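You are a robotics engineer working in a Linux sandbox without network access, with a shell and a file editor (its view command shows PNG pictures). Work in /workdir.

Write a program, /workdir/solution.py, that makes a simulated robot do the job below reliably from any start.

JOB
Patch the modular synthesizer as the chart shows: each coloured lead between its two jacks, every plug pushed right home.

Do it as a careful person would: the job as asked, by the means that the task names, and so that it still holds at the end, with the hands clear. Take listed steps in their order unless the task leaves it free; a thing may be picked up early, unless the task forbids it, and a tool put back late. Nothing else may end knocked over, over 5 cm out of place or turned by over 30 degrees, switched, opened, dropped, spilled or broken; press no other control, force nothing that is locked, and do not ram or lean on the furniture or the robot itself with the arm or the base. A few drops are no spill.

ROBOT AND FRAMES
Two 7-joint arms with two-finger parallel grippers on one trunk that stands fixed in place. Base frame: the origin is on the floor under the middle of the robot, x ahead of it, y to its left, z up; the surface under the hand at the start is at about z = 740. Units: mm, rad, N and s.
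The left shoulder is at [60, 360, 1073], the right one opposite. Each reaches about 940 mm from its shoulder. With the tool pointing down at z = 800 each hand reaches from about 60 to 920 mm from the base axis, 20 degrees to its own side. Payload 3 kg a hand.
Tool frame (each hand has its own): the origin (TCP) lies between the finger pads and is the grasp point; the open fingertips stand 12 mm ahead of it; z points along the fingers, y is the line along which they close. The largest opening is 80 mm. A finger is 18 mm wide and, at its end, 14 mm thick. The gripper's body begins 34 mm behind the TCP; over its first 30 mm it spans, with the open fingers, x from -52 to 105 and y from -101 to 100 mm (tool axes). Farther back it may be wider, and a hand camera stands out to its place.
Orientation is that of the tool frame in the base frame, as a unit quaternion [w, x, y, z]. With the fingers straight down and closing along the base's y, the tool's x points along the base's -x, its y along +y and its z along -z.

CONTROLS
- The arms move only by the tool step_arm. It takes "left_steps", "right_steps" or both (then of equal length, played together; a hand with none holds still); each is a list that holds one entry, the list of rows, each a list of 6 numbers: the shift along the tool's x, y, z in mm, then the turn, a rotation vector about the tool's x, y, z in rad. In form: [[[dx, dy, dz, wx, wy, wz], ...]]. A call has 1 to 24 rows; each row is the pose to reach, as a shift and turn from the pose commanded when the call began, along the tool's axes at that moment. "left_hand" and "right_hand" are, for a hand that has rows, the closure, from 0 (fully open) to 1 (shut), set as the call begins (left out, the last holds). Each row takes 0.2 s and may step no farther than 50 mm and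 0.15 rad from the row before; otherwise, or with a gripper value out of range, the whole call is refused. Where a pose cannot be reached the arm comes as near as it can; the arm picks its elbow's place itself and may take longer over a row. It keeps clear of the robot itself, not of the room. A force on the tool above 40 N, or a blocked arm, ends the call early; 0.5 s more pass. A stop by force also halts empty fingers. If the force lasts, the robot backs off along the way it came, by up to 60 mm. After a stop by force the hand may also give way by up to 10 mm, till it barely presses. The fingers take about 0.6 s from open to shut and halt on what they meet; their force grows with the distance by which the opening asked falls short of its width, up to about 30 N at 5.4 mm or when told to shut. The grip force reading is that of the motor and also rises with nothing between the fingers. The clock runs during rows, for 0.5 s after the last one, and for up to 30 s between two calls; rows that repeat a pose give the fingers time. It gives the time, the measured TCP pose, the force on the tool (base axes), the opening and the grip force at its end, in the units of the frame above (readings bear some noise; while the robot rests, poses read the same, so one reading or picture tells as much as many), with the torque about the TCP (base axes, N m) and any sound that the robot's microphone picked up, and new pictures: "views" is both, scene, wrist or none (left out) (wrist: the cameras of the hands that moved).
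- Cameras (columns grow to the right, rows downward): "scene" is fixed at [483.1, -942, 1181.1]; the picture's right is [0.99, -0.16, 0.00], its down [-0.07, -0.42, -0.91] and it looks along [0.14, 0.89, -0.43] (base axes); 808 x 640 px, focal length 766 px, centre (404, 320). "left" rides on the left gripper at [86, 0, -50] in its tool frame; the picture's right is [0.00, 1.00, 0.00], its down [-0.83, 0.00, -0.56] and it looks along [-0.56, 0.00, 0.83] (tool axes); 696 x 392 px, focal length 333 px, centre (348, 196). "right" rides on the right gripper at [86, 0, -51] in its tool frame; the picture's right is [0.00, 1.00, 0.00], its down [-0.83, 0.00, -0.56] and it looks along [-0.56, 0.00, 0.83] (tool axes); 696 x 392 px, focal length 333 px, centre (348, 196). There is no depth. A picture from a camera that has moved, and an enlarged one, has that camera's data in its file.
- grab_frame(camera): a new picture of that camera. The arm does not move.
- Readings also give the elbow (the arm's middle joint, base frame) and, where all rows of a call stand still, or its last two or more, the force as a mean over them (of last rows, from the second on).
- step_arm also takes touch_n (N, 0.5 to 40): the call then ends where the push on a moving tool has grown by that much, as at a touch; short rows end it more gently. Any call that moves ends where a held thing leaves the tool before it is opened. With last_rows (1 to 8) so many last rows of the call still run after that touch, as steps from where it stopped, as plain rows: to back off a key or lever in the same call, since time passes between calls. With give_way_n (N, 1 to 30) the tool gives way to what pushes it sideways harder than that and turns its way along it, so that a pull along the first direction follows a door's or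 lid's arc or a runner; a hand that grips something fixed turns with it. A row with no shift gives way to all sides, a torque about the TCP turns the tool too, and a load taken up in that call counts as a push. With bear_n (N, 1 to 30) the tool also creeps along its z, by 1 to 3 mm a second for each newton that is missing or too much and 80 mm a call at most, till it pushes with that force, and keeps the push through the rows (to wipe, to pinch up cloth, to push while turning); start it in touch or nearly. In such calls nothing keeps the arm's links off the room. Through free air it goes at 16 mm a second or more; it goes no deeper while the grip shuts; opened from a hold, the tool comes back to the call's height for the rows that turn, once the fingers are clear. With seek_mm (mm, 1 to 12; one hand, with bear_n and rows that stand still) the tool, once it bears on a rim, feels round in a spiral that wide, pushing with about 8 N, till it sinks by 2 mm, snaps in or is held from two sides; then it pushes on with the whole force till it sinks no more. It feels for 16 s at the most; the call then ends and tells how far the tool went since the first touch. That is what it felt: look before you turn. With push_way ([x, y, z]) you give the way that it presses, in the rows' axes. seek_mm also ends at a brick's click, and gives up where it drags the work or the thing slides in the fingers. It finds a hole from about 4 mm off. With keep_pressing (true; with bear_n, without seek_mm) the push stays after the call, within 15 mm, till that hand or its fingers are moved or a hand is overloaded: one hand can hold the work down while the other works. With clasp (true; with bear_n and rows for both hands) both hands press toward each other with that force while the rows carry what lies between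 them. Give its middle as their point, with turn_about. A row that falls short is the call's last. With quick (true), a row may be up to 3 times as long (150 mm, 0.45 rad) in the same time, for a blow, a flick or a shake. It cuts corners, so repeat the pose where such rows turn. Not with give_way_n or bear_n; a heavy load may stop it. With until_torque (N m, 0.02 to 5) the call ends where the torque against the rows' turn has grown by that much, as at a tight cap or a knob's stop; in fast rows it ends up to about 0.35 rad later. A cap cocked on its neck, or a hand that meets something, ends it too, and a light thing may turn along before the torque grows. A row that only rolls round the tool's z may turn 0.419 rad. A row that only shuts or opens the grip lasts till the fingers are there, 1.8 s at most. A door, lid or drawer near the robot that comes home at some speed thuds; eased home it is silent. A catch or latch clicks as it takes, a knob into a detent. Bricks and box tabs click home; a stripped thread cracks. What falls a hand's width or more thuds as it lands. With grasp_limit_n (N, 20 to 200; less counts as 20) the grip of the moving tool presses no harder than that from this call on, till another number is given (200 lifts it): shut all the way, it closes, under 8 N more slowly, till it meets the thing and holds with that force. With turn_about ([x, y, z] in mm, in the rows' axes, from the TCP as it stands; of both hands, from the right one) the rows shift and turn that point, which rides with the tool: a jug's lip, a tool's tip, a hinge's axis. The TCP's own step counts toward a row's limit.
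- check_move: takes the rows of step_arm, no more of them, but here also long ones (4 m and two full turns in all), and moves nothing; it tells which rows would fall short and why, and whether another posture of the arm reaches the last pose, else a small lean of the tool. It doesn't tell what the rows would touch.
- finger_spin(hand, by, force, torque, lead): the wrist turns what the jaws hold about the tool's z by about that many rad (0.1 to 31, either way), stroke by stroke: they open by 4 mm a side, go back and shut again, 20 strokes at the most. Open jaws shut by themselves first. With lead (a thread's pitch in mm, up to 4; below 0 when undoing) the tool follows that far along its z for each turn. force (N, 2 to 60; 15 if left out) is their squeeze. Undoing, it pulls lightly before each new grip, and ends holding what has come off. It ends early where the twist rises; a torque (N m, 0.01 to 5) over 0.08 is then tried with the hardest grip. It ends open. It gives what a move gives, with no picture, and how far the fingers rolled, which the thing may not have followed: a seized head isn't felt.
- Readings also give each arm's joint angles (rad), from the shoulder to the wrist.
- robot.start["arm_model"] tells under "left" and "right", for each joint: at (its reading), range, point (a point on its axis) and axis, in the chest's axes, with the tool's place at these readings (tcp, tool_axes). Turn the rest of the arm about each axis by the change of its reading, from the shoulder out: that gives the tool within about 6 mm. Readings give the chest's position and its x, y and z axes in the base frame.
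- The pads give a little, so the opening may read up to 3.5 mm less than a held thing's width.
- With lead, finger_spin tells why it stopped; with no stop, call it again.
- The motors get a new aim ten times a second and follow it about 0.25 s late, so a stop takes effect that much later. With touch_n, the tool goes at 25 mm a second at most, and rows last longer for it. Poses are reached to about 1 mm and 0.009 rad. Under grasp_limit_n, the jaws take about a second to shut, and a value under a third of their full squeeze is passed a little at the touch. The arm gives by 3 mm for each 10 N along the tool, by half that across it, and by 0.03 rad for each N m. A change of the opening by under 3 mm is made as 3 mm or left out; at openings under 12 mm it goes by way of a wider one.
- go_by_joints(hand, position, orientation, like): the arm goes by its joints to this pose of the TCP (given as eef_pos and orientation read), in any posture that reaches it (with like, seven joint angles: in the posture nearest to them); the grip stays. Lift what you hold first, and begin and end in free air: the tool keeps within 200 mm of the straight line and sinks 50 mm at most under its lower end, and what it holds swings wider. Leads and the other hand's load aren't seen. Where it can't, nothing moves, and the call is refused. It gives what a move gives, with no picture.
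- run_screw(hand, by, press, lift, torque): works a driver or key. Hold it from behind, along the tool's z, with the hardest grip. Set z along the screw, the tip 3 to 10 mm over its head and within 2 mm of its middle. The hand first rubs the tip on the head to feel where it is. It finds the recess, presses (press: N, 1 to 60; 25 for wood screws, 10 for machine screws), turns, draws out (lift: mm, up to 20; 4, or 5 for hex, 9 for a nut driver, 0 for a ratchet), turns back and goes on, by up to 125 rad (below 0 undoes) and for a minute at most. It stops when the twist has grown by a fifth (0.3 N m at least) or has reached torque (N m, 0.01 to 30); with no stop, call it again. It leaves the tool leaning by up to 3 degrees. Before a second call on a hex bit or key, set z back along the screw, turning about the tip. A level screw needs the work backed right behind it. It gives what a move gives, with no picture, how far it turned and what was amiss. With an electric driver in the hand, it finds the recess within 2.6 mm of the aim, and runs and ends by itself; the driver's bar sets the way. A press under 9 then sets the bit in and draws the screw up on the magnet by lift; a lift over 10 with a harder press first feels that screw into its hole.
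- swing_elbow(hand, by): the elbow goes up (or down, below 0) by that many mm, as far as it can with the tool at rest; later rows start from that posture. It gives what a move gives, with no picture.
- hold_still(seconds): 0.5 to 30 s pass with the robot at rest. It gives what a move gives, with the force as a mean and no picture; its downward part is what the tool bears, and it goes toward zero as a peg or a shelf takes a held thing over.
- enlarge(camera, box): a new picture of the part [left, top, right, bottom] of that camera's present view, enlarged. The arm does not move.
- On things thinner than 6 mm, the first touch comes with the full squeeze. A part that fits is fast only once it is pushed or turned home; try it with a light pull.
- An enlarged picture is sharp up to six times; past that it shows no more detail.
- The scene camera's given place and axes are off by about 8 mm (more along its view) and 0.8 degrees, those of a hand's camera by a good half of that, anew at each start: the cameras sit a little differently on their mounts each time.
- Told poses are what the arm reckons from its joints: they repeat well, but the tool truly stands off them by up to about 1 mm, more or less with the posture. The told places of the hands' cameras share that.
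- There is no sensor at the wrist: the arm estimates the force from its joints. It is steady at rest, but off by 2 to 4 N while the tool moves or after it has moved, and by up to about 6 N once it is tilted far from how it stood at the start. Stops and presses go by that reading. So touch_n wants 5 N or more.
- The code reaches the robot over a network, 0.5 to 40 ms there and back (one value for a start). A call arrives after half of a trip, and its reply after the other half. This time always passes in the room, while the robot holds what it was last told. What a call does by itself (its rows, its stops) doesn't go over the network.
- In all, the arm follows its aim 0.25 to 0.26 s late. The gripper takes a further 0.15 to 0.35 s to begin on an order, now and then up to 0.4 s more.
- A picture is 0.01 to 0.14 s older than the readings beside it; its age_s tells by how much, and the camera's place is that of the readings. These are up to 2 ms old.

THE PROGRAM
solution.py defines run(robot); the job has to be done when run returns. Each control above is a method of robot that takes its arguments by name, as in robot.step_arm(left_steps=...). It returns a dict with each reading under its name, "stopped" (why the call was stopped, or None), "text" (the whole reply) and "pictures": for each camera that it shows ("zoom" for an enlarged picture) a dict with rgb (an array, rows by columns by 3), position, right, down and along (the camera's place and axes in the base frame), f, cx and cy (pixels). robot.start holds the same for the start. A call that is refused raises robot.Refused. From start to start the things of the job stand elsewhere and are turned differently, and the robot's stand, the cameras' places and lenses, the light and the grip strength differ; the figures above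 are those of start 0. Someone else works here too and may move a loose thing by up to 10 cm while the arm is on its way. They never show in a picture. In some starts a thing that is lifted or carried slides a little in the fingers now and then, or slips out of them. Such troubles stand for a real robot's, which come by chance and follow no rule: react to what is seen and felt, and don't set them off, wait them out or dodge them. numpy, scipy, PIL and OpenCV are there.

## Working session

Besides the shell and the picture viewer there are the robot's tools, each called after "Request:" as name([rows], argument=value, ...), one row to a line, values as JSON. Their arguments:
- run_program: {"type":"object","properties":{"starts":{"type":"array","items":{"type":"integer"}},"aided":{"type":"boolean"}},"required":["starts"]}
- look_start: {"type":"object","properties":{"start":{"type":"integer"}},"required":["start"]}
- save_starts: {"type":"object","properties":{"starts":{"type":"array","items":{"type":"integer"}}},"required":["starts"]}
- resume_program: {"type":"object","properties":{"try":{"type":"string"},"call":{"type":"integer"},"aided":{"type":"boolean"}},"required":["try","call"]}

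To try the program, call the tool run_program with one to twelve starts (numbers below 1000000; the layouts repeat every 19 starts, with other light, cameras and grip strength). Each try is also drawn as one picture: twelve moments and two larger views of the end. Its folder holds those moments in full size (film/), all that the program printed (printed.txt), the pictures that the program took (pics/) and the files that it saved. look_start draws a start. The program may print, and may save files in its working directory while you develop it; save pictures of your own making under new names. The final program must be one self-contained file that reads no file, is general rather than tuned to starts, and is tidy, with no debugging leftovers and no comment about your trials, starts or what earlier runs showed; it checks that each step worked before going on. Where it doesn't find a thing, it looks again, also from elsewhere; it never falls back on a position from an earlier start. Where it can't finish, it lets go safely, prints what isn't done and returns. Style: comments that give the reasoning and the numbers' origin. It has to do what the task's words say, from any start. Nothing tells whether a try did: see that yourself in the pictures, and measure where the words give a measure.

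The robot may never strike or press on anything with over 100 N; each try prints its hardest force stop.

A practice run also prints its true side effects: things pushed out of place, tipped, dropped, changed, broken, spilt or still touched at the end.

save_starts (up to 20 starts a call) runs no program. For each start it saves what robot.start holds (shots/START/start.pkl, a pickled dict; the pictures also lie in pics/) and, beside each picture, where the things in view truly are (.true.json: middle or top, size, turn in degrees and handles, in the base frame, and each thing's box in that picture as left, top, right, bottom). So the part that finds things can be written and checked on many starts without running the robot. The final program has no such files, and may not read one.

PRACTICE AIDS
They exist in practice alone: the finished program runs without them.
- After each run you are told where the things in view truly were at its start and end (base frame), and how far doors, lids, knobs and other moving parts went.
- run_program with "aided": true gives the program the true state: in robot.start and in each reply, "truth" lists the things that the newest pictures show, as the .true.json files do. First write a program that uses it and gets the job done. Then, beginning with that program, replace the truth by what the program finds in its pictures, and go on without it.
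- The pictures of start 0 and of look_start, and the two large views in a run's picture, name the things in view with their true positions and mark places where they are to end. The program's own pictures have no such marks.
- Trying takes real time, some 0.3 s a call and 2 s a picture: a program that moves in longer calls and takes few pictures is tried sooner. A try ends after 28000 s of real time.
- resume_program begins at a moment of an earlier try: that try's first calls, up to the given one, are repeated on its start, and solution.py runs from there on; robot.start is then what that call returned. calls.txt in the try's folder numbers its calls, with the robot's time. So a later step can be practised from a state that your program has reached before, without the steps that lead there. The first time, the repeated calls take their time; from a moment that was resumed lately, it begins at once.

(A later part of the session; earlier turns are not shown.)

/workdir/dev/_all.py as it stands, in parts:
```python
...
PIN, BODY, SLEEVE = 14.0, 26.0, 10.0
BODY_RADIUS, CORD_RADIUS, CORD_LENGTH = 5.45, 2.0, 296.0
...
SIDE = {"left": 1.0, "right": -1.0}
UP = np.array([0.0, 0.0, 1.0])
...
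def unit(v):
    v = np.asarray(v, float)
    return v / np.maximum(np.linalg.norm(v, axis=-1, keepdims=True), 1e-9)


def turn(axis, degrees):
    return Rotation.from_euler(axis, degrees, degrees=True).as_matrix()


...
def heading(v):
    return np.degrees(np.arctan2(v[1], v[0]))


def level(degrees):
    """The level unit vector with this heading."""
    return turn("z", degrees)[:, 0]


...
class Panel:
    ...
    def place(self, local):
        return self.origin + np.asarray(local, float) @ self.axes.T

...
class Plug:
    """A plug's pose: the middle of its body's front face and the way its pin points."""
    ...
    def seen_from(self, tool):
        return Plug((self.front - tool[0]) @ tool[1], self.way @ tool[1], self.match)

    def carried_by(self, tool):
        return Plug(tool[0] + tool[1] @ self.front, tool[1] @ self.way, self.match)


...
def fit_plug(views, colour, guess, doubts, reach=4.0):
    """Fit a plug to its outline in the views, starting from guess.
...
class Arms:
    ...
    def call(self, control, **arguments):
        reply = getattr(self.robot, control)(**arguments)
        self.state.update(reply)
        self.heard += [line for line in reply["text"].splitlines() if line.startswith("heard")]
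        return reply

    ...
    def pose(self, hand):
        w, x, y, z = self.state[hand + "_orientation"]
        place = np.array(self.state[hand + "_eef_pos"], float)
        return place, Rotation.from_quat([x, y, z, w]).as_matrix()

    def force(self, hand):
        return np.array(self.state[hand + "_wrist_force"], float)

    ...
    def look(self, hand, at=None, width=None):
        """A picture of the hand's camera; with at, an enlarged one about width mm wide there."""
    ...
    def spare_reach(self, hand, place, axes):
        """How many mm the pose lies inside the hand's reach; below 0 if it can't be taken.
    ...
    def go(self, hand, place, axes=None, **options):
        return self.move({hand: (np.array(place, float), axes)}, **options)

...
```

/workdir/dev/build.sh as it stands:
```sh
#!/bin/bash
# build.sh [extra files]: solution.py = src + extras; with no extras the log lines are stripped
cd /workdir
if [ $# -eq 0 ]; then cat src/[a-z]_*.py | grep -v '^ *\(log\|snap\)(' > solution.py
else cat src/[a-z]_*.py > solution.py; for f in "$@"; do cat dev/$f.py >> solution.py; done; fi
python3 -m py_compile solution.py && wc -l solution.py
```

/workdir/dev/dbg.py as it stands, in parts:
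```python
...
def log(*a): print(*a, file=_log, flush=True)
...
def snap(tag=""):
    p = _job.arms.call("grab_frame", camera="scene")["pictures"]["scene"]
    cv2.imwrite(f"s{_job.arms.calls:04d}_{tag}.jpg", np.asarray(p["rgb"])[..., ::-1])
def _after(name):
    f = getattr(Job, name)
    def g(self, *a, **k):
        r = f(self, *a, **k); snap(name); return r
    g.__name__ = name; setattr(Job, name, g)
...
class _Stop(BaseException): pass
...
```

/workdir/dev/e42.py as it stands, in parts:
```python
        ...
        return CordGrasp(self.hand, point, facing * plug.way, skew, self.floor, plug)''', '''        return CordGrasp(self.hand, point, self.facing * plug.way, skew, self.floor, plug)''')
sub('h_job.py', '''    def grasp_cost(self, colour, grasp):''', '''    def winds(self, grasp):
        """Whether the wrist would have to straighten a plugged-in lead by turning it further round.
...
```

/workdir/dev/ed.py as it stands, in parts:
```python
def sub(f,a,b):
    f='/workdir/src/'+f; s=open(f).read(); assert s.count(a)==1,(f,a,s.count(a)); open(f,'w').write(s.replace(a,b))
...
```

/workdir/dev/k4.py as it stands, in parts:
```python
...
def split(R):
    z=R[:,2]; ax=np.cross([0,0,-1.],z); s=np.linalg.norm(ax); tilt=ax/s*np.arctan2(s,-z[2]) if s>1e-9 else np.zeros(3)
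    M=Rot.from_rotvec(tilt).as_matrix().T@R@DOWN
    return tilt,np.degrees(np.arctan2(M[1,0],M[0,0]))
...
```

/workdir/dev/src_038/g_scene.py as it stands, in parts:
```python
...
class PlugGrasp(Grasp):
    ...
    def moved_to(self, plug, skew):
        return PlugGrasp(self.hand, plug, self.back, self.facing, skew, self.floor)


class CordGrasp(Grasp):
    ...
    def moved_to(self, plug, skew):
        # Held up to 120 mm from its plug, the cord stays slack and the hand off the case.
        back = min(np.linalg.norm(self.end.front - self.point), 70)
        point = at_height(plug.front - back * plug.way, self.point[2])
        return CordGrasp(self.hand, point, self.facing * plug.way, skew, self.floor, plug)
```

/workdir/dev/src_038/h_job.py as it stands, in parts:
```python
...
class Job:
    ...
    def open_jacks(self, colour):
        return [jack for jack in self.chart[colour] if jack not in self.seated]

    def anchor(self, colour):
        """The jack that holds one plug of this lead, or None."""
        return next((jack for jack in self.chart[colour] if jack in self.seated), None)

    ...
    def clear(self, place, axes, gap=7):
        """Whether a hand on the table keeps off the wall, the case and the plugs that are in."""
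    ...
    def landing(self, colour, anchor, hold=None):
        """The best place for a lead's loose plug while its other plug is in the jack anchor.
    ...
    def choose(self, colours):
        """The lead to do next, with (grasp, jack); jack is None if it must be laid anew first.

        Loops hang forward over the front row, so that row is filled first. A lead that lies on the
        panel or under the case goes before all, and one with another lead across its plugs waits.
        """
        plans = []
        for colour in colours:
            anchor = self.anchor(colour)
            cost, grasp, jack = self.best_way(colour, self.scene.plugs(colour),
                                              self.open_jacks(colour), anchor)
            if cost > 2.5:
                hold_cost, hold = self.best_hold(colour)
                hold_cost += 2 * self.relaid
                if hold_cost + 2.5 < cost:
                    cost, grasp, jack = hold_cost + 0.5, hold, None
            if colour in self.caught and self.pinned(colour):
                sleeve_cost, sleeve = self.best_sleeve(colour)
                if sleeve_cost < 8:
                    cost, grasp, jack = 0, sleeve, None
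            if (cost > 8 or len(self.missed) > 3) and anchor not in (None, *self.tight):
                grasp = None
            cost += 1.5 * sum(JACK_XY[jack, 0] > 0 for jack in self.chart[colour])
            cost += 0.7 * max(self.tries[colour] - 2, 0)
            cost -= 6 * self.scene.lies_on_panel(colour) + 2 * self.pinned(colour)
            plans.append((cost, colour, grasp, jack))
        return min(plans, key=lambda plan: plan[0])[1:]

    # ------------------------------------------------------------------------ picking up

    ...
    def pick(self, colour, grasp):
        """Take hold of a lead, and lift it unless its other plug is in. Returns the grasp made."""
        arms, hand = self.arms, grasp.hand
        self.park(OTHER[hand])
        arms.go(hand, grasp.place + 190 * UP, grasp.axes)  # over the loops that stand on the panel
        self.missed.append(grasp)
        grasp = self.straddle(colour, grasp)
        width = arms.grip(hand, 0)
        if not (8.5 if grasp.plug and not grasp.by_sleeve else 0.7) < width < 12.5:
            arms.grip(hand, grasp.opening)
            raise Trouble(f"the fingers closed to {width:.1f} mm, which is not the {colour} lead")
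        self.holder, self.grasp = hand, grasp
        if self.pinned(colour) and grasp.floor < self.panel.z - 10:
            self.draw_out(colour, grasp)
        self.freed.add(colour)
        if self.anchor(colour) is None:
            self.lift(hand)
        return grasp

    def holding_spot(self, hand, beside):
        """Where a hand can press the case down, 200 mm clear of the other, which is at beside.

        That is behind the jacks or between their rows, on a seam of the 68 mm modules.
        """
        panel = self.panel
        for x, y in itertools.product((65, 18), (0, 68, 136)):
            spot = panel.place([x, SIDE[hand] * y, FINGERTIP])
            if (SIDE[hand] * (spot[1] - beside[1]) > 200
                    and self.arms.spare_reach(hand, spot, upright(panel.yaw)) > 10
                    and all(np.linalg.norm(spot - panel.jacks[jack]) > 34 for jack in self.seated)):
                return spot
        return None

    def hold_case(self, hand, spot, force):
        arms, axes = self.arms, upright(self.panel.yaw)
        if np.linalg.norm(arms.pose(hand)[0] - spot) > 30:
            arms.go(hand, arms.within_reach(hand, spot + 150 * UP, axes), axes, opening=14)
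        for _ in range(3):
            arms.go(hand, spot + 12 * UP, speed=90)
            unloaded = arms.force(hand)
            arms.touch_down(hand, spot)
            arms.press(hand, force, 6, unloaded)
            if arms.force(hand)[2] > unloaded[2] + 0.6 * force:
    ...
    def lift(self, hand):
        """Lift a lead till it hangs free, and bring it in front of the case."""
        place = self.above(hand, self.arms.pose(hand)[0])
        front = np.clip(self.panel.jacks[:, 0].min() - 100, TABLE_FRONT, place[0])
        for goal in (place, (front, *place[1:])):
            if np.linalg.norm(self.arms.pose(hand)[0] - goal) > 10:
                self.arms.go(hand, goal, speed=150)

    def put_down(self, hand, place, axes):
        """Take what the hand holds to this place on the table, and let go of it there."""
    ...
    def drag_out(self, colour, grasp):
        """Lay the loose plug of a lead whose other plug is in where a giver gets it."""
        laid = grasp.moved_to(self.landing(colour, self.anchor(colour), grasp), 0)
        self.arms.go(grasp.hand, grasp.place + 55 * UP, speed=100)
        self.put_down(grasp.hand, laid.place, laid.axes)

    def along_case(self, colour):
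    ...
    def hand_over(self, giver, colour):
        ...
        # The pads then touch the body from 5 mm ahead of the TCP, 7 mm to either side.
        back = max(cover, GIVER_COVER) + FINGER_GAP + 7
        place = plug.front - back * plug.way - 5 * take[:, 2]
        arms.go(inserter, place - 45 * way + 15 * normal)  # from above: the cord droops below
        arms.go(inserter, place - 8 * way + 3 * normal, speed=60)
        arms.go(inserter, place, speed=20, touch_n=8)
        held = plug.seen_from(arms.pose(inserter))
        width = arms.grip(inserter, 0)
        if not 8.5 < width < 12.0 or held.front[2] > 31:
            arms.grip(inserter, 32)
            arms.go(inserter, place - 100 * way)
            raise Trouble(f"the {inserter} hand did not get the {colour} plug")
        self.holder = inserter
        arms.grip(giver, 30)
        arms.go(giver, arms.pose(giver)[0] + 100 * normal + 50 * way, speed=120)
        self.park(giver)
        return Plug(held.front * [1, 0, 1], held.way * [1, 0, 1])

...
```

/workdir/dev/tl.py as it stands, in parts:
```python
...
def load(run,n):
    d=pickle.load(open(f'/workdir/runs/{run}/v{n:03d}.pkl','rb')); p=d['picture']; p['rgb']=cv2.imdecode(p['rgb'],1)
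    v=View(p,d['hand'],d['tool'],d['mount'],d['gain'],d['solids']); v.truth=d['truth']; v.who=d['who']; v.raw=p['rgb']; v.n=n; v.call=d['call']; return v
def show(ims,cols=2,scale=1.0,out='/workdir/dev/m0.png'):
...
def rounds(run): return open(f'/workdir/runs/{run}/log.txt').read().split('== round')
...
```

View /workdir/dev/m0.png

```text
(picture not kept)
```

```bash
cd /workdir/dev; python3 - <<'E'
import re,glob,collections
H=collections.Counter(); rows=[]
for f in sorted(glob.glob('/workdir/runs/0[23]*/log.txt')):
    run=f.split('/')[-2]
    if int(run[:3])<23: continue
    for k,r in enumerate(open(f).read().split('== round')):
        m=re.search(r"hand_over \w p=.* op=([\d.]+) .*_hand': 1.0",r)
        if not m: continue
        w=float(m[1]); ok='TROUBLE' not in r.split('check_plugs')[0]
        H[(round(w*5)/5,ok)]+=1
        if w>10.6 or not ok: rows.append((run,k,w,(re.findall(r'TROUBLE (.*)',r)or[''])[0][:60], re.findall(r'insert \w+ \d+ snap (\w+) proud ([-\d.]+).*match ([\d.]+)',r)))
for k in sorted(H): print(k,H[k])
for r in rows: print(r)
E
cat x6.py x7.py | head -60
```

```text
(9.6, True) 7
(9.8, True) 7
(10.0, True) 113
(10.2, True) 34
(10.4, True) 123
(10.6, True) 4
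(10.8, True) 2
(11.6, False) 1
('024_start28', 16, 10.7, '', [('False', '1.43', '0.94')])
('037_start28', 4, 10.7, '', [('False', '2.06', '1.0')])
('038_start32', 2, 11.5, 'the green plug did not go into its jack', [('False', '-8.89', '1.0')])
def _run(robot):
    st = pickle.load(open(STATE, "rb"))
    start0 = pickle.load(open(START, "rb"))
    class Wrap:
        def __init__(s): s.start = start0; s.Refused = robot.Refused
        def __getattr__(s, n): return getattr(robot, n)
    job = Job(Wrap())
    job.arms.call("hold_still", seconds=0.5)
    for h in HANDS: job.arms.lens[h] = job.arms.look(h)
    job.panel = Panel(*st["panel"]); job.plan = st["plan"]; job.chart = st["chart"]; job.seated = st["seated"]; job.tries = st["tries"]
    job.freed = st["freed"]; job.arms.wall = st["wall"]; job.arms.mount = st["mount"]; job.arms.gain = st["gain"]
    if job.seated: job.scene = True
    job.patch()
MAX_ROUNDS = 4
for _n in ("insert", "rake", "drag_out"): _after(_n)
_run0 = _run
def _run(robot):
    """finds the saved state that belongs to the moment from which this try resumes"""
    global STATE, START
    import glob, re
    for f in glob.glob("/workdir/runs/02[4-9]_start*/log.txt") + glob.glob("/workdir/runs/03?_start*/log.txt"):
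        d = f[:-8]
        if "PANEL" not in open(f).read(): continue
        t = None
        for l in open(f):
            m = re.match(r"    c\d+ t=([\d.]+) \w+ ([LR]) p=\[([^]]*)\]", l)
            if m: t, h, p = float(m[1]), {"L": "left", "R": "right"}[m[2]], np.array(m[3].split(), float)
            m = re.match(r"== round \d+ after call (\d+)", l)
            if m and abs(t - robot.start["time_s"]) < 6 and np.abs(p - robot.start[h + "_eef_pos"]).max() < 0.35:
                STATE, START = f"{d}/state{int(m[1]):04d}.pkl", f"/workdir/shots/{int(d.split('start')[1]) % 19}/start.pkl"
    print(STATE)
    _run0(robot)
```

```bash
cd /workdir/dev; cat > t32.py <<'E'
from tl import *
out=[]
for d in sorted(glob.glob('/workdir/runs/038_start*')):
    run=d.split('/')[-1]
    for k,r in enumerate(rounds(run)):
        ns=[int(n) for n in re.findall(r'v(\d+) \w+ insert f=(?!333)',r)]
        if not ns: continue
        colour=re.search(r'ROUND (\w+)',r)[1]; v=load(run,ns[0])
        way=turn('y',-10)[:,2]; held=Plug(20*way+[0,0,5],way)
        def doubts(plug):
            seen = plug.seen_from(v.tool); shift = seen.middle - held.middle; slid = shift @ held.way
            return [slid / 4, *(shift - slid * held.way) / 2, *(seen.way - held.way) / 0.1]
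        p=max((fit_plug([v],colour,Plug(held.front+s*way,way).carried_by(v.tool),doubts) for s in (0,4,-4)),key=lambda p:p.match)
        out.append((round(p.match,2),run,k,colour))
out.sort(); print(len(out)); print(out[:10])
E
python3 t32.py
```

```text
143
[(0.0, '038_start32', 2, 'green'), (0.0, '038_start67', 9, 'purple'), (np.float64(0.71), '038_start49', 12, 'purple'), (np.float64(0.74), '038_start50', 6, 'red'), (np.float64(0.78), '038_start45', 13, 'purple'), (np.float64(0.79), '038_start40', 2, 'green'), (np.float64(0.79), '038_start55', 2, 'green'), (np.float64(0.85), '038_start49', 18, 'green'), (np.float64(0.86), '038_start47', 4, 'purple'), (np.float64(0.86), '038_start67', 12, 'orange')]
```

```bash
cd /workdir/dev; python3 - <<'E'
from tl import *
run='038_start67'
r=rounds(run)[9]
print('\n'.join(l[:150] for l in r.split('\n') if re.search('ROUND|offered|insert|TROUB|NOTE',l)))
ims=[load(run,int(n)) for n in re.findall(r'v(\d+) \w+ (?:hand_over|insert)',r)]
show(ims,3,0.7)
E
```

```text
ROUND purple anchor None jack 11 ('left', array([586.6,  88.9, 745.5]), 77, 0, True) pinned False
    offered 0.87 [ 0.  -1.2  8.7] [57.   0.3 -1.1]
    c488 t=850.6 insert R p=[729.3 -87.5 901.8] F=[-2.1  0.3  0.6] op=9.7 q=[ 0.   0.7  0.4  1.6 -0.4  0.8 -2.7] ey=-319   
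    v092 right insert f=333
    c490 t=853.4 insert R p=[729.8 -87.7 849. ] F=[-1.1  0.   0.2] op=9.7 q=[ 0.   0.8  0.4  1.6 -0.5  0.7 -2.6] ey=-315   
    v093 right insert f=644
    c492 t=854.9 insert R p=[729.9 -88.9 835.2] F=[-1.3 -0.2  1.5] op=9.7 q=[ 0.   0.8  0.4  1.6 -0.5  0.7 -2.6] ey=-314   
    c493 t=863.9 insert R p=[729.5 -88.3 817.5] F=[-1.   2.3  1.7] op=10.1 q=[ 0.1  0.8  0.4  1.6 -0.5  0.6 -2.6] ey=-313 {'bear_n': 12, 'seek_mm': 4}
    v094 right insert f=841
    insert purple 11 snap True proud -0.17 off [  0.7   0.2 -14.2] match 1.0
    c502 t=871.6 insert R p=[729.3 -87.8 817.3] F=[-2.   0.9  1.7] op=19.1 q=[ 0.1  0.8  0.4  1.6 -0.5  0.6 -2.6] ey=-312 {'right_hand': 0.76}  
NOTE pressed True
```

View /workdir/dev/m0.png

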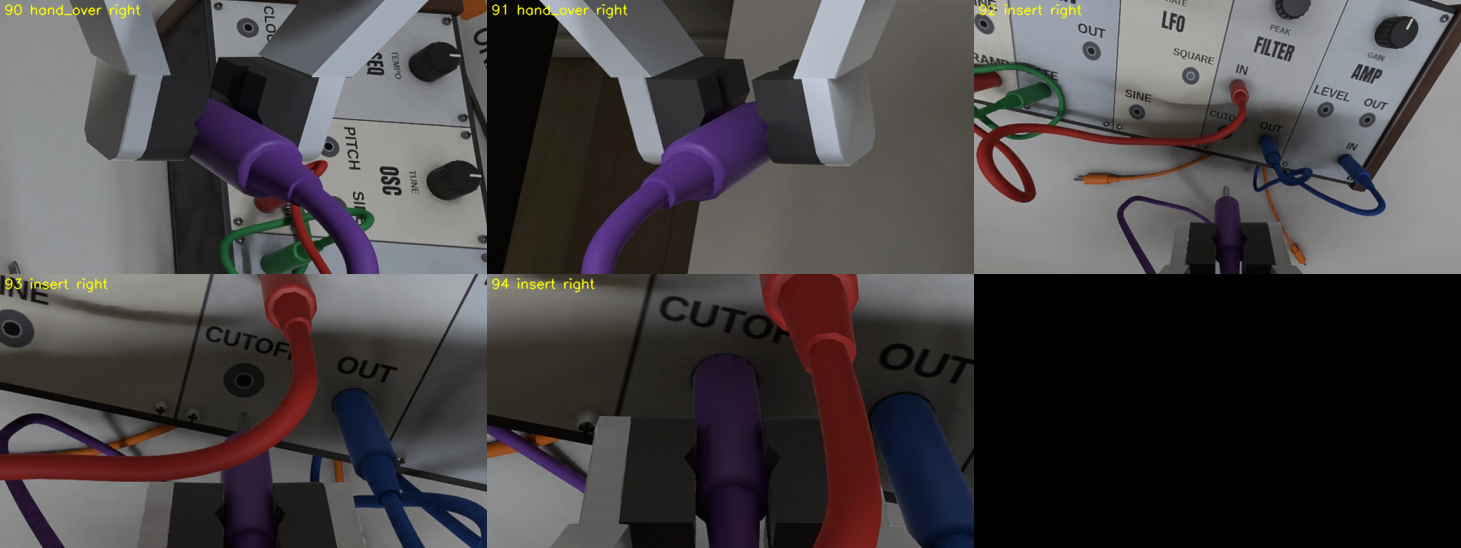

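```bash
cd /workdir/dev; cat ed.py; python3 - <<'E'
from ed import *
sub('h_job.py','''        if not 8.5 < width < 12.0 or held.front[2] > 31:
''','''        if not 8.5 < width < 11.1 or held.front[2] > 31:  # if wider, the cord is in the grip too
''')
sub('h_job.py','''        if self.anchor(colour) is None:
            self.lift(hand)
        return grasp
''','''        if self.anchor(colour) is None:
            self.lift(hand)
        elif grasp.plug:
            self.stretch(grasp, self.panel.jacks[self.anchor(colour)])
        return grasp

    def stretch(self, grasp, anchor_place):
        """Pull a coiled lead straight, away from its plug that is in.

        A cord keeps the bends that it is given, and one behind the plug would spoil the hand-over.
        """
        arms, hand = self.arms, grasp.hand
        if np.linalg.norm((grasp.plug.front - anchor_place)[:2]) > 165:  # uncoiled, it is 195 away
            return
        arms.go(hand, grasp.place + 55 * UP, speed=100)
        for swerve in (0, 20, -20, 40, -40):
            way = unit(level(180 + self.panel.yaw - SIDE[hand] * swerve) + 0.25 * UP)
            front = anchor_place + (BODY + SLEEVE) * (UP + way) + CORD_LENGTH * way
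            taut = grasp.moved_to(Plug(front, way), 0)
            if (taut.place[0] > 280 and SIDE[hand] * taut.place[1] > -150
                    and self.clear(taut.place, taut.axes)
                    and arms.spare_reach(hand, taut.place, taut.axes) > 0):
                arms.go(hand, taut.place - 70 * way, taut.axes, speed=100)
                self.pull(hand, taut, way)
                arms.go(hand, taut.place - 100 * way, speed=100)
                return
''')
E
cat > x10.py <<'E'
MAX_ROUNDS = 4
def _pull(self, hand, taut, way):
    arms = self.arms; snap("pull0"); f0 = arms.force(hand)
    for short in (50, 40, 30, 25, 20, 16, 12, 8, 4, 0, -4, -8):
        arms.go(hand, taut.place - short * way, speed=20)
        arms.call("hold_still", seconds=0.6)
        t = (f0 - arms.force(hand)) @ way
        log("NOTE pull", short, round((taut.place - arms.pose(hand)[0]) @ way, 1), "T", round(t, 1))
        if t > 4.5: break
    snap("pull1"); arms.look(hand)
Job.pull = _pull
for _n in ("insert", "stretch", "hand_over"): _after(_n)
E
grep -n "def moved_to" -A3 ../src/g_scene.py | head; ./build.sh dbg x10
```

```text
def sub(f,a,b):
    f='/workdir/src/'+f; s=open(f).read(); assert s.count(a)==1,(f,a,s.count(a)); open(f,'w').write(s.replace(a,b))
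def between(f,a,b,new):
    f='/workdir/src/'+f; s=open(f).read(); assert s.count(a)==1,(a,s.count(a)); i=s.index(a); j=s.index(b,i) if b else len(s); open(f,'w').write(s[:i]+new+s[j:])
125:    def moved_to(self, plug, skew):
126-        return PlugGrasp(self.hand, plug, self.back, self.facing, skew, self.floor)
127-
128-
--
136:    def moved_to(self, plug, skew):
137-        # Held up to 120 mm from its plug, the cord stays slack and the hand off the case.
138-        back = min(np.linalg.norm(self.end.front - self.point), 70)
139-        point = at_height(plug.front - back * plug.way, self.point[2])
2044 solution.py
```

```bash
cd /workdir/dev; cp src_038/h_job.py ../src/h_job.py; python3 - <<'E'
from ed import *
sub('h_job.py','''        if not 8.5 < width < 12.0 or held.front[2] > 31:
''','''        if not 8.5 < width < 11.1 or held.front[2] > 31:  # if wider, the cord is in the grip too
''')
sub('h_job.py','''        laid = grasp.moved_to(self.landing(colour, self.anchor(colour), grasp), 0)
        self.arms.go(grasp.hand, grasp.place + 55 * UP, speed=100)
        self.put_down(grasp.hand, laid.place, laid.axes)
''','''        anchor = self.anchor(colour)
        laid = grasp.moved_to(self.landing(colour, anchor, grasp), 0)
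        self.arms.go(grasp.hand, grasp.place + 55 * UP, speed=100)
        if grasp.plug:
            self.stretch(laid, self.panel.jacks[anchor])
        self.put_down(grasp.hand, laid.place, laid.axes)

    def stretch(self, laid, anchor_place):
        """Pull a lead's kinks out: away from its plug that is in, about as it is to be laid."""
        arms, hand = self.arms, laid.hand
        for swerve in (0, 15, -15, 30, -30, 45, -45):
            way = unit(level(heading(laid.plug.way) + swerve) + 0.25 * UP)
            front = anchor_place + (BODY + SLEEVE) * (UP + way) + CORD_LENGTH * way
            taut = laid.moved_to(Plug(front, way), 0)
            if (taut.place[0] > 280 and SIDE[hand] * taut.place[1] > -150
                    and self.clear(taut.place, taut.axes)
                    and arms.spare_reach(hand, taut.place, taut.axes) > 0):
                arms.go(hand, taut.place - 70 * way, taut.axes, speed=100)
                self.pull(hand, taut, way)
                return
''')
sub('h_job.py','''                                              self.open_jacks(colour), anchor)
            if cost > 2.5:
''','''                                              self.open_jacks(colour), anchor)
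            if grasp and anchor is not None:
                # Nearer than this, the cord lies coiled and would fold up in the hand-over.
                cost += 3 * (np.linalg.norm((grasp.point - self.panel.jacks[anchor])[:2]) < 150)
            if cost > 2.5:
''')
E
cat > x10.py <<'E'
MAX_ROUNDS = 4
def _pull(self, hand, taut, way):
    arms = self.arms; arms.call("hold_still", seconds=0.6); snap("pull0"); f0 = arms.force(hand)
    for short in (50, 40, 30, 25, 20, 16, 12, 8, 4, 0, -4, -8):
        arms.go(hand, taut.place - short * way, speed=20)
        arms.call("hold_still", seconds=0.6)
        t = (f0 - arms.force(hand)) @ way
        log("NOTE pull", short, round((taut.place - arms.pose(hand)[0]) @ way, 1), "T", round(t, 1))
        if t > 4.5: break
    snap("pull1"); arms.look(hand)
Job.pull = _pull
for _n in ("insert", "drag_out"): _after(_n)
_adv2 = Job.advance
def _adv3(self, colours):
    if len(self.seated) >= 2: raise _Stop()
    return _adv2(self, colours)
Job.advance = _adv3
E
./build.sh dbg x10; cat land038.txt | awk '{print}' | head -80 | cut -c1-120
```

```text
2046 solution.py
038_start30 r2 blu 15 R px 682 curl -1 pin F again 0 start 290 -11 -> 193 -5 way 20 gap 157 ok
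038_start30 r7 red 5 L px 640 curl 1 pin F again 0 start 290 -8 -> 188 -17 way -11 gap 151 ok
038_start30 r16 pur 11 R px 604 curl -1 pin F again 1 start 250 -27 -> 175 -16 way 2 gap 138 ok
038_start30 r18 yel 3 R px 604 curl -1 pin F again 0 start 289 -27 -> 180 -19 way 13 gap 109 ok
038_start30 r23 gre 6 L px 588 curl -1 pin F again 1 start 226 -39 -> 271 -93 way 4 gap 105 ok TROUBLE
038_start32 r2 gre 1 L px 613 curl 1 pin T again 0 start 280 17 -> 82 -3 way 10 gap 45 ok TROUBLE
038_start32 r7 gre 1 L px 613 curl 9 pin F again 1 start 290 47 -> 63 26 way -56 gap 24 ok TROUBLE
038_start32 r16 pur 11 R px 613 curl 1 pin F again 0 start 289 31 -> 182 -2 way -19 gap 145 ok
038_start32 r18 blu 15 R px 613 curl 1 pin F again 0 start 280 31 -> 202 14 way 3 gap 159 ok
038_start32 r20 red 5 L px 613 curl 1 pin F again 0 start 270 7 -> 176 -5 way -40 gap 141 ok
038_start32 r22 yel 3 R px 613 curl -1 pin F again 0 start 290 1 -> 182 8 way 32 gap 109 ok
038_start37 r2 pur 11 R px 594 curl -1 pin T again 0 start 250 -8 -> 96 -33 way -82 gap 54 DRAG TROUBLE
038_start37 r7 gre 1 L px 594 curl 1 pin T again 0 start 250 8 -> 83 66 way 113 gap 14 DRAG TROUBLE
038_start37 r15 blu 15 R px 594 curl -1 pin F again 0 start 251 -8 -> 204 -8 way 9 gap 165 ok
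038_start37 r17 red 5 L px 594 curl 1 pin F again 0 start 250 8 -> 228 0 way -18 gap 191 ok
038_start37 r19 yel 3 R px 594 curl -1 pin T again 0 start 220 -18 -> 189 -16 way 19 gap 109 ok
038_start37 r22 ora 13 R px 594 curl -1 pin F again 1 start 279 -8 -> 187 6 way 39 gap 116 ok
038_start40 r2 gre 1 L px 681 curl 1 pin T again 0 start 290 27 -> 187 21 way -5 gap 137 ok
038_start40 r4 pur 11 R px 681 curl -1 pin T again 0 start 290 -9 -> 140 4 way 59 gap 109 ok
038_start40 r6 blu 15 R px 681 curl -1 pin F again 0 start 290 -9 -> 192 -4 way 24 gap 156 ok
038_start40 r8 red 5 L px 681 curl 1 pin F again 0 start 290 7 -> 185 2 way -33 gap 149 ok
038_start40 r11 ora 7 L px 681 curl 1 pin F again 1 start 290 7 -> 195 0 way -53 gap 127 ok
038_start40 r14 yel 2 L px 681 curl 1 pin F again 1 start 290 7 -> 182 -0 way -43 gap 112 ok
038_start45 r2 gre 1 L px 622 curl 1 pin T again 0 start 270 8 -> 129 37 way 69 gap 75 DRAG TROUBLE
038_start45 r11 gre 1 L px 622 curl 9 pin F again 1 start 270 8 -> 139 35 way 59 gap 84 ok
038_start45 r13 pur 11 R px 616 curl -1 pin T again 0 start 277 -8 -> 175 -3 way 36 gap 140 ok
038_start45 r15 blu 15 R px 616 curl 1 pin F again 0 start 240 34 -> 197 22 way 42 gap 154 ok
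038_start45 r17 red 5 L px 616 curl 1 pin F again 0 start 269 10 -> 174 -0 way -40 gap 140 ok
038_start45 r20 yel 2 L px 616 curl 1 pin F again 1 start 290 20 -> 189 3 way -36 gap 119 ok
038_start45 r23 ora 13 R px 616 curl -1 pin F again 1 start 290 34 -> 197 42 way 77 gap 100 ok
038_start47 r2 gre 1 L px 651 curl 1 pin T again 0 start 288 5 -> 201 2 way -18 gap 163 ok
038_start47 r4 pur 11 R px 651 curl -1 pin T again 0 start 290 -13 -> 205 -8 way -10 gap 168 ok
038_start47 r6 blu 15 R px 651 curl -1 pin F again 0 start 290 -13 -> 203 -10 way 13 gap 166 ok
038_start47 r8 red 5 L px 651 curl 1 pin F again 0 start 290 3 -> 195 -4 way -29 gap 159 ok
038_start47 r11 yel 2 L px 651 curl 1 pin F again 1 start 289 3 -> 194 -3 way -34 gap 123 ok
038_start47 r14 ora 13 R px 651 curl -1 pin F again 1 start 290 -33 -> 201 -24 way 0 gap 117 ok
038_start49 r4 blu 15 R px 681 curl -1 pin F again 0 start 290 -11 -> 191 -4 way 22 gap 156 ok
038_start49 r7 red 5 L px 681 curl 1 pin F again 0 start 290 5 -> 200 -4 way 1 gap 163 ok
038_start49 r9 ora 7 L px 677 curl 1 pin T again 0 start 286 -5 -> 187 -4 way -43 gap 117 ok
038_start49 r12 pur 11 R px 677 curl -1 pin F again 1 start 290 -12 -> 186 2 way 22 gap 149 ok
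038_start49 r14 yel 3 R px 677 curl -1 pin F again 0 start 290 8 -> 173 18 way 43 gap 92 ok
038_start49 r17 gre 1 L px 677 curl 1 pin F again 1 start 290 -16 -> 97 11 way 67 gap 65 DRAG
038_start50 r2 gre 1 L px 674 curl 1 pin T again 0 start 290 8 -> 166 7 way 19 gap 129 ok
038_start50 r4 pur 11 R px 674 curl -1 pin T again 0 start 289 -8 -> 151 2 way 53 gap 119 ok
038_start50 r6 red 5 L px 674 curl 1 pin F again 0 start 290 8 -> 196 1 way -19 gap 160 ok
038_start50 r9 blu 15 R px 674 curl -1 pin F again 1 start 291 -8 -> 148 59 way 94 gap 99 DRAG
038_start50 r12 yel 3 R px 674 curl -1 pin F again 0 start 290 -8 -> 180 -3 way 37 gap 109 ok
038_start50 r14 ora 7 L px 674 curl 1 pin F again 0 start 290 8 -> 192 2 way -45 gap 122 ok
038_start52 r2 pur 11 R px 689 curl -1 pin F again 0 start 290 -9 -> 185 -2 way 24 gap 150 ok
038_start52 r4 gre 1 L px 689 curl 1 pin F again 0 start 289 7 -> 184 0 way -29 gap 149 ok
038_start52 r6 blu 15 R px 689 curl -1 pin F again 0 start 290 -29 -> 197 -21 way 12 gap 149 ok
038_start52 r8 red 5 L px 689 curl 1 pin F again 0 start 290 7 -> 195 1 way -28 gap 159 ok
038_start52 r12 ora 7 L px 689 curl 1 pin F again 1 start 290 -13 -> 159 -22 way -71 gap 85 DRAG
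038_start52 r15 yel 3 R px 689 curl 1 pin F again 0 start 290 31 -> 173 -41 way -67 gap 68 ok
038_start55 r2 gre 1 L px 688 curl 1 pin T again 0 start 289 21 -> 187 16 way -14 gap 151 ok
038_start55 r4 pur 11 R px 676 curl -1 pin T again 0 start 284 3 -> 182 6 way 42 gap 142 ok
038_start55 r6 blu 15 R px 676 curl -1 pin F again 0 start 291 -11 -> 196 -2 way 30 gap 148 ok
038_start55 r8 red 5 L px 676 curl 1 pin F again 0 start 290 25 -> 188 23 way -10 gap 152 ok
038_start55 r10 ora 7 L px 676 curl 1 pin F again 0 start 270 25 -> 189 16 way -34 gap 121 ok
038_start55 r12 yel 3 R px 676 curl 1 pin F again 0 start 200 49 -> 194 38 way 59 gap 111 ok
038_start57 r2 pur 11 R px 600 curl -1 pin T again 0 start 258 -7 -> 58 21 way 124 gap 38 DRAG
038_start57 r11 gre 1 L px 600 curl -1 pin T again 0 start 280 -29 -> 184 -21 way 30 gap 134 ok
038_start57 r13 blu 15 R px 600 curl -1 pin F again 0 start 260 -5 -> 223 -3 way -4 gap 185 ok
038_start57 r17 red 5 L px 570 curl 1 pin F again 0 start 220 21 -> 213 17 way -12 gap 176 ok
038_start57 r19 ora 7 L px 570 curl 1 pin F again 0 start 291 31 -> 192 20 way -29 gap 121 ok
038_start57 r21 yel 3 R px 570 curl 1 pin F again 1 start 240 15 -> 229 -8 way -59 gap 151 ok
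038_start67 r2 gre 1 L px 737 curl 1 pin T again 0 start 289 14 -> 183 7 way -30 gap 144 ok
038_start67 r4 blu 15 R px 737 curl -1 pin F again 0 start 290 -12 -> 188 -10 way 22 gap 151 ok
038_start67 r6 red 5 L px 737 curl 1 pin F again 0 start 290 4 -> 130 -7 way -45 gap 96 ok
038_start67 r10 pur 11 R px 737 curl -1 pin F again 1 start 290 8 -> 172 15 way 44 gap 130 ok
038_start67 r12 ora 13 R px 737 curl -1 pin F again 1 start 290 -12 -> 187 0 way 31 gap 116 ok
038_start67 r14 yel 2 L px 737 curl 1 pin F again 0 start 291 4 -> 185 1 way -30 gap 113 ok
```

Request:
run_program(starts=[32,37,57,45])

```text
start 32: the program ran to its end; ended at 245 s after 152 calls; force stops 0; side effects: none; picture: runs/040_start32/film.png
truly, at the start (base frame, mm): blue patch lead middle [647.0, 487.0, 743.0]; blue plug middle [546.0, 480.0, 746.0], turned 105.0 degrees; blue plug middle [556.0, 444.0, 746.0], turned 105.0 degrees; yellow patch lead middle [603.0, 399.0, 743.0]; yellow plug middle [503.0, 403.0, 746.0], turned 98.0 degrees; yellow plug middle [508.0, 366.0, 746.0], turned 98.0 degrees; purple patch lead middle [556.0, 274.0, 743.0]; purple plug middle [466.0, 231.0, 746.0], turned 126.0 degrees; purple plug middle [489.0, 201.0, 746.0], turned 126.0 degrees; green patch lead middle [579.0, -188.0, 743.0]; green plug middle [522.0, -129.0, 746.0], turned 113.0 degrees; green plug middle [537.0, -164.0, 746.0], turned 113.0 degrees; orange patch lead middle [602.0, -316.0, 743.0]; orange plug middle [521.0, -257.0, 746.0], turned 65.0 degrees; orange plug middle [505.0, -292.0, 746.0], turned 65.0 degrees; red patch lead middle [630.0, -397.0, 743.0]
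truly, at the end (base frame, mm): blue patch lead middle [647.0, 487.0, 743.0]; blue plug middle [546.0, 480.0, 746.0], turned 105.0 degrees; blue plug middle [556.0, 444.0, 746.0], turned 105.0 degrees; yellow patch lead middle [603.0, 399.0, 743.0]; yellow plug middle [503.0, 403.0, 746.0], turned 98.0 degrees; yellow plug middle [508.0, 366.0, 746.0], turned 98.0 degrees; purple patch lead middle [557.0, 272.0, 743.0]; purple plug middle [466.0, 231.0, 746.0], turned 126.0 degrees; purple plug middle [488.0, 200.0, 746.0], turned 127.0 degrees; green patch lead middle [556.0, 235.0, 807.0]; green plug middle [616.0, 189.0, 803.0], turned -64.0 degrees; green plug middle [550.0, 219.0, 749.0], turned -74.0 degrees; orange patch lead middle [591.0, -331.0, 743.0]; orange plug middle [493.0, -319.0, 746.0], turned 90.0 degrees; orange plug middle [493.0, -332.0, 746.0], turned 82.0 degrees; red patch lead middle [630.0, -397.0, 743.0]
truly, parts that move: sequencer tempo knob turns from 0 (shut) to 270 (open) degrees: 135 at the start, 135 to 135 on the way, 135 at the end; oscillator tune knob turns from 0 (shut) to 270 (open) degrees: 135 at the start, 135 to 135 on the way, 135 at the end
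Trying anew, as the green lead is not where it was.
Trying anew, as the fingers find no room beside the green lead.
Trying anew, as the green lead is not where it was.
seated 1

start 37: the program ran to its end; ended at 229 s after 140 calls; force stops 0; side effects: none; picture: runs/040_start37/film.png
truly, at the start (base frame, mm): blue patch lead middle [741.0, 386.0, 743.0]; blue plug middle [655.0, 438.0, 746.0], turned 69.0 degrees; blue plug middle [642.0, 403.0, 746.0], turned 69.0 degrees; yellow patch lead middle [532.0, 341.0, 743.0]; yellow plug middle [436.0, 311.0, 746.0], turned 118.0 degrees; yellow plug middle [454.0, 277.0, 746.0], turned 118.0 degrees; purple patch lead middle [587.0, 101.0, 743.0]; purple plug middle [513.0, 168.0, 746.0], turned 59.0 degrees; purple plug middle [493.0, 136.0, 746.0], turned 59.0 degrees; green patch lead middle [548.0, -124.0, 743.0]; green plug middle [452.0, -154.0, 746.0], turned 119.0 degrees; green plug middle [470.0, -187.0, 746.0], turned 119.0 degrees; orange patch lead middle [586.0, -335.0, 743.0]; orange plug middle [488.0, -318.0, 746.0], turned 90.0 degrees; orange plug middle [488.0, -356.0, 746.0], turned 90.0 degrees; red patch lead middle [669.0, -417.0, 743.0]
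truly, at the end (base frame, mm): blue patch lead middle [741.0, 386.0, 743.0]; blue plug middle [655.0, 438.0, 746.0], turned 69.0 degrees; blue plug middle [642.0, 403.0, 746.0], turned 69.0 degrees; yellow patch lead middle [532.0, 341.0, 743.0]; yellow plug middle [436.0, 311.0, 746.0], turned 118.0 degrees; yellow plug middle [454.0, 277.0, 746.0], turned 118.0 degrees; purple patch lead middle [519.0, -102.0, 770.0]; purple plug middle [478.0, -59.0, 746.0], turned 30.0 degrees; purple plug middle [594.0, -104.0, 804.0], turned -99.0 degrees; green patch lead middle [548.0, -124.0, 743.0]; green plug middle [452.0, -154.0, 746.0], turned 119.0 degrees; green plug middle [471.0, -188.0, 746.0], turned 118.0 degrees; orange patch lead middle [586.0, -335.0, 743.0]; orange plug middle [488.0, -318.0, 746.0], turned 90.0 degrees; orange plug middle [488.0, -356.0, 746.0], turned 90.0 degrees; red patch lead middle [669.0, -417.0, 743.0]
Trying anew, as the fingers find no room beside the purple lead.
Trying anew, as the fingers find no room beside the purple lead.
seated 1

start 57: the program ran to its end; ended at 311 s after 195 calls; force stops 1, the hardest at 40 N; side effects: none; picture: runs/040_start57/film.png
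truly, at the start (base frame, mm): blue patch lead middle [555.0, 276.0, 743.0]; blue plug middle [475.0, 323.0, 746.0], turned 56.0 degrees; blue plug middle [453.0, 292.0, 746.0], turned 56.0 degrees; yellow patch lead middle [615.0, 225.0, 743.0]; yellow plug middle [517.0, 248.0, 746.0], turned 88.0 degrees; yellow plug middle [516.0, 210.0, 746.0], turned 88.0 degrees; purple patch lead middle [606.0, 121.0, 743.0]; purple plug middle [515.0, 162.0, 746.0], turned 76.0 degrees; purple plug middle [506.0, 125.0, 746.0], turned 76.0 degrees; green patch lead middle [605.0, -246.0, 743.0]; green plug middle [536.0, -174.0, 746.0], turned 81.0 degrees; green plug middle [530.0, -212.0, 746.0], turned 81.0 degrees; orange patch lead middle [600.0, -383.0, 743.0]; orange plug middle [510.0, -340.0, 746.0], turned 75.0 degrees; orange plug middle [500.0, -376.0, 746.0], turned 75.0 degrees; red patch lead middle [693.0, -442.0, 743.0]
truly, at the end (base frame, mm): blue patch lead middle [555.0, 276.0, 743.0]; blue plug middle [475.0, 323.0, 746.0], turned 56.0 degrees; blue plug middle [453.0, 292.0, 746.0], turned 56.0 degrees; yellow patch lead middle [615.0, 225.0, 742.0]; yellow plug middle [517.0, 248.0, 746.0], turned 88.0 degrees; yellow plug middle [517.0, 214.0, 747.0], turned 83.0 degrees; purple patch lead middle [580.0, -57.0, 815.0]; purple plug middle [604.0, -20.0, 804.0], turned -109.0 degrees; purple plug middle [606.0, -89.0, 803.0], turned -96.0 degrees; green patch lead middle [605.0, -246.0, 743.0]; green plug middle [536.0, -175.0, 746.0], turned 80.0 degrees; green plug middle [530.0, -212.0, 746.0], turned 81.0 degrees; orange patch lead middle [600.0, -383.0, 743.0]; orange plug middle [510.0, -340.0, 746.0], turned 75.0 degrees; orange plug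 middle [500.0, -376.0, 746.0], turned 75.0 degrees; red patch lead middle [693.0, -442.0, 743.0]
seated 2

start 45: the program ran to its end; ended at 299 s after 190 calls; force stops 0; side effects: wj synth was pushed out of place; wj green lead is still touched; picture: runs/040_start45/film.png
truly, at the start (base frame, mm): blue patch lead middle [705.0, 454.0, 743.0]; blue plug middle [608.0, 479.0, 746.0], turned 86.0 degrees; blue plug middle [605.0, 441.0, 746.0], turned 86.0 degrees; yellow patch lead middle [567.0, 364.0, 743.0]; yellow plug middle [484.0, 419.0, 746.0], turned 67.0 degrees; yellow plug middle [469.0, 384.0, 746.0], turned 67.0 degrees; purple patch lead middle [656.0, 278.0, 743.0]; purple plug middle [568.0, 326.0, 746.0], turned 72.0 degrees; purple plug middle [556.0, 290.0, 746.0], turned 72.0 degrees; green patch lead middle [586.0, -122.0, 743.0]; green plug middle [487.0, -137.0, 746.0], turned 109.0 degrees; green plug middle [500.0, -173.0, 746.0], turned 109.0 degrees; orange patch lead middle [568.0, -339.0, 743.0]; orange plug middle [489.0, -277.0, 746.0], turned 62.0 degrees; orange plug middle [472.0, -311.0, 746.0], turned 62.0 degrees; red patch lead middle [755.0, -337.0, 743.0]
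truly, at the end (base frame, mm): blue patch lead middle [705.0, 454.0, 743.0]; blue plug middle [608.0, 479.0, 746.0], turned 86.0 degrees; blue plug middle [605.0, 441.0, 746.0], turned 86.0 degrees; yellow patch lead middle [567.0, 364.0, 743.0]; yellow plug middle [484.0, 419.0, 746.0], turned 67.0 degrees; yellow plug middle [469.0, 384.0, 746.0], turned 67.0 degrees; purple patch lead middle [656.0, 279.0, 743.0]; purple plug middle [568.0, 326.0, 746.0], turned 72.0 degrees; purple plug middle [556.0, 290.0, 746.0], turned 73.0 degrees; green patch lead middle [577.0, 137.0, 977.0]; green plug middle [556.0, 188.0, 887.0], turned -58.0 degrees; green plug middle [579.0, 91.0, 874.0], turned -18.0 degrees; red patch lead middle [755.0, -337.0, 743.0]; red plug middle [688.0, -411.0, 746.0], turned 127.0 degrees; envelope decay knob middle [666.0, 99.0, 833.0], turned to 135.0 degrees (shut 0.0, open 270.0); oscillator tune knob middle [650.0, 164.0, 842.0], turned to 135.0 degrees (shut 0.0, open 270.0)
truly, parts that move: amplifier gain knob turns from 0 (shut) to 270 (open) degrees: 135 at the start, 135 to 135 on the way, 135 at the end; sequencer tempo knob turns from 0 (shut) to 270 (open) degrees: 135 at the start, 135 to 135 on the way, 135 at the end; envelope decay knob turns from 0 (shut) to 270 (open) degrees: 135 at the start, 135 to 135 on the way, 135 at the end; oscillator tune knob turns from 0 (shut) to 270 (open) degrees: 135 at the start, 135 to 135 on the way, 135 at the end
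seated 2
```

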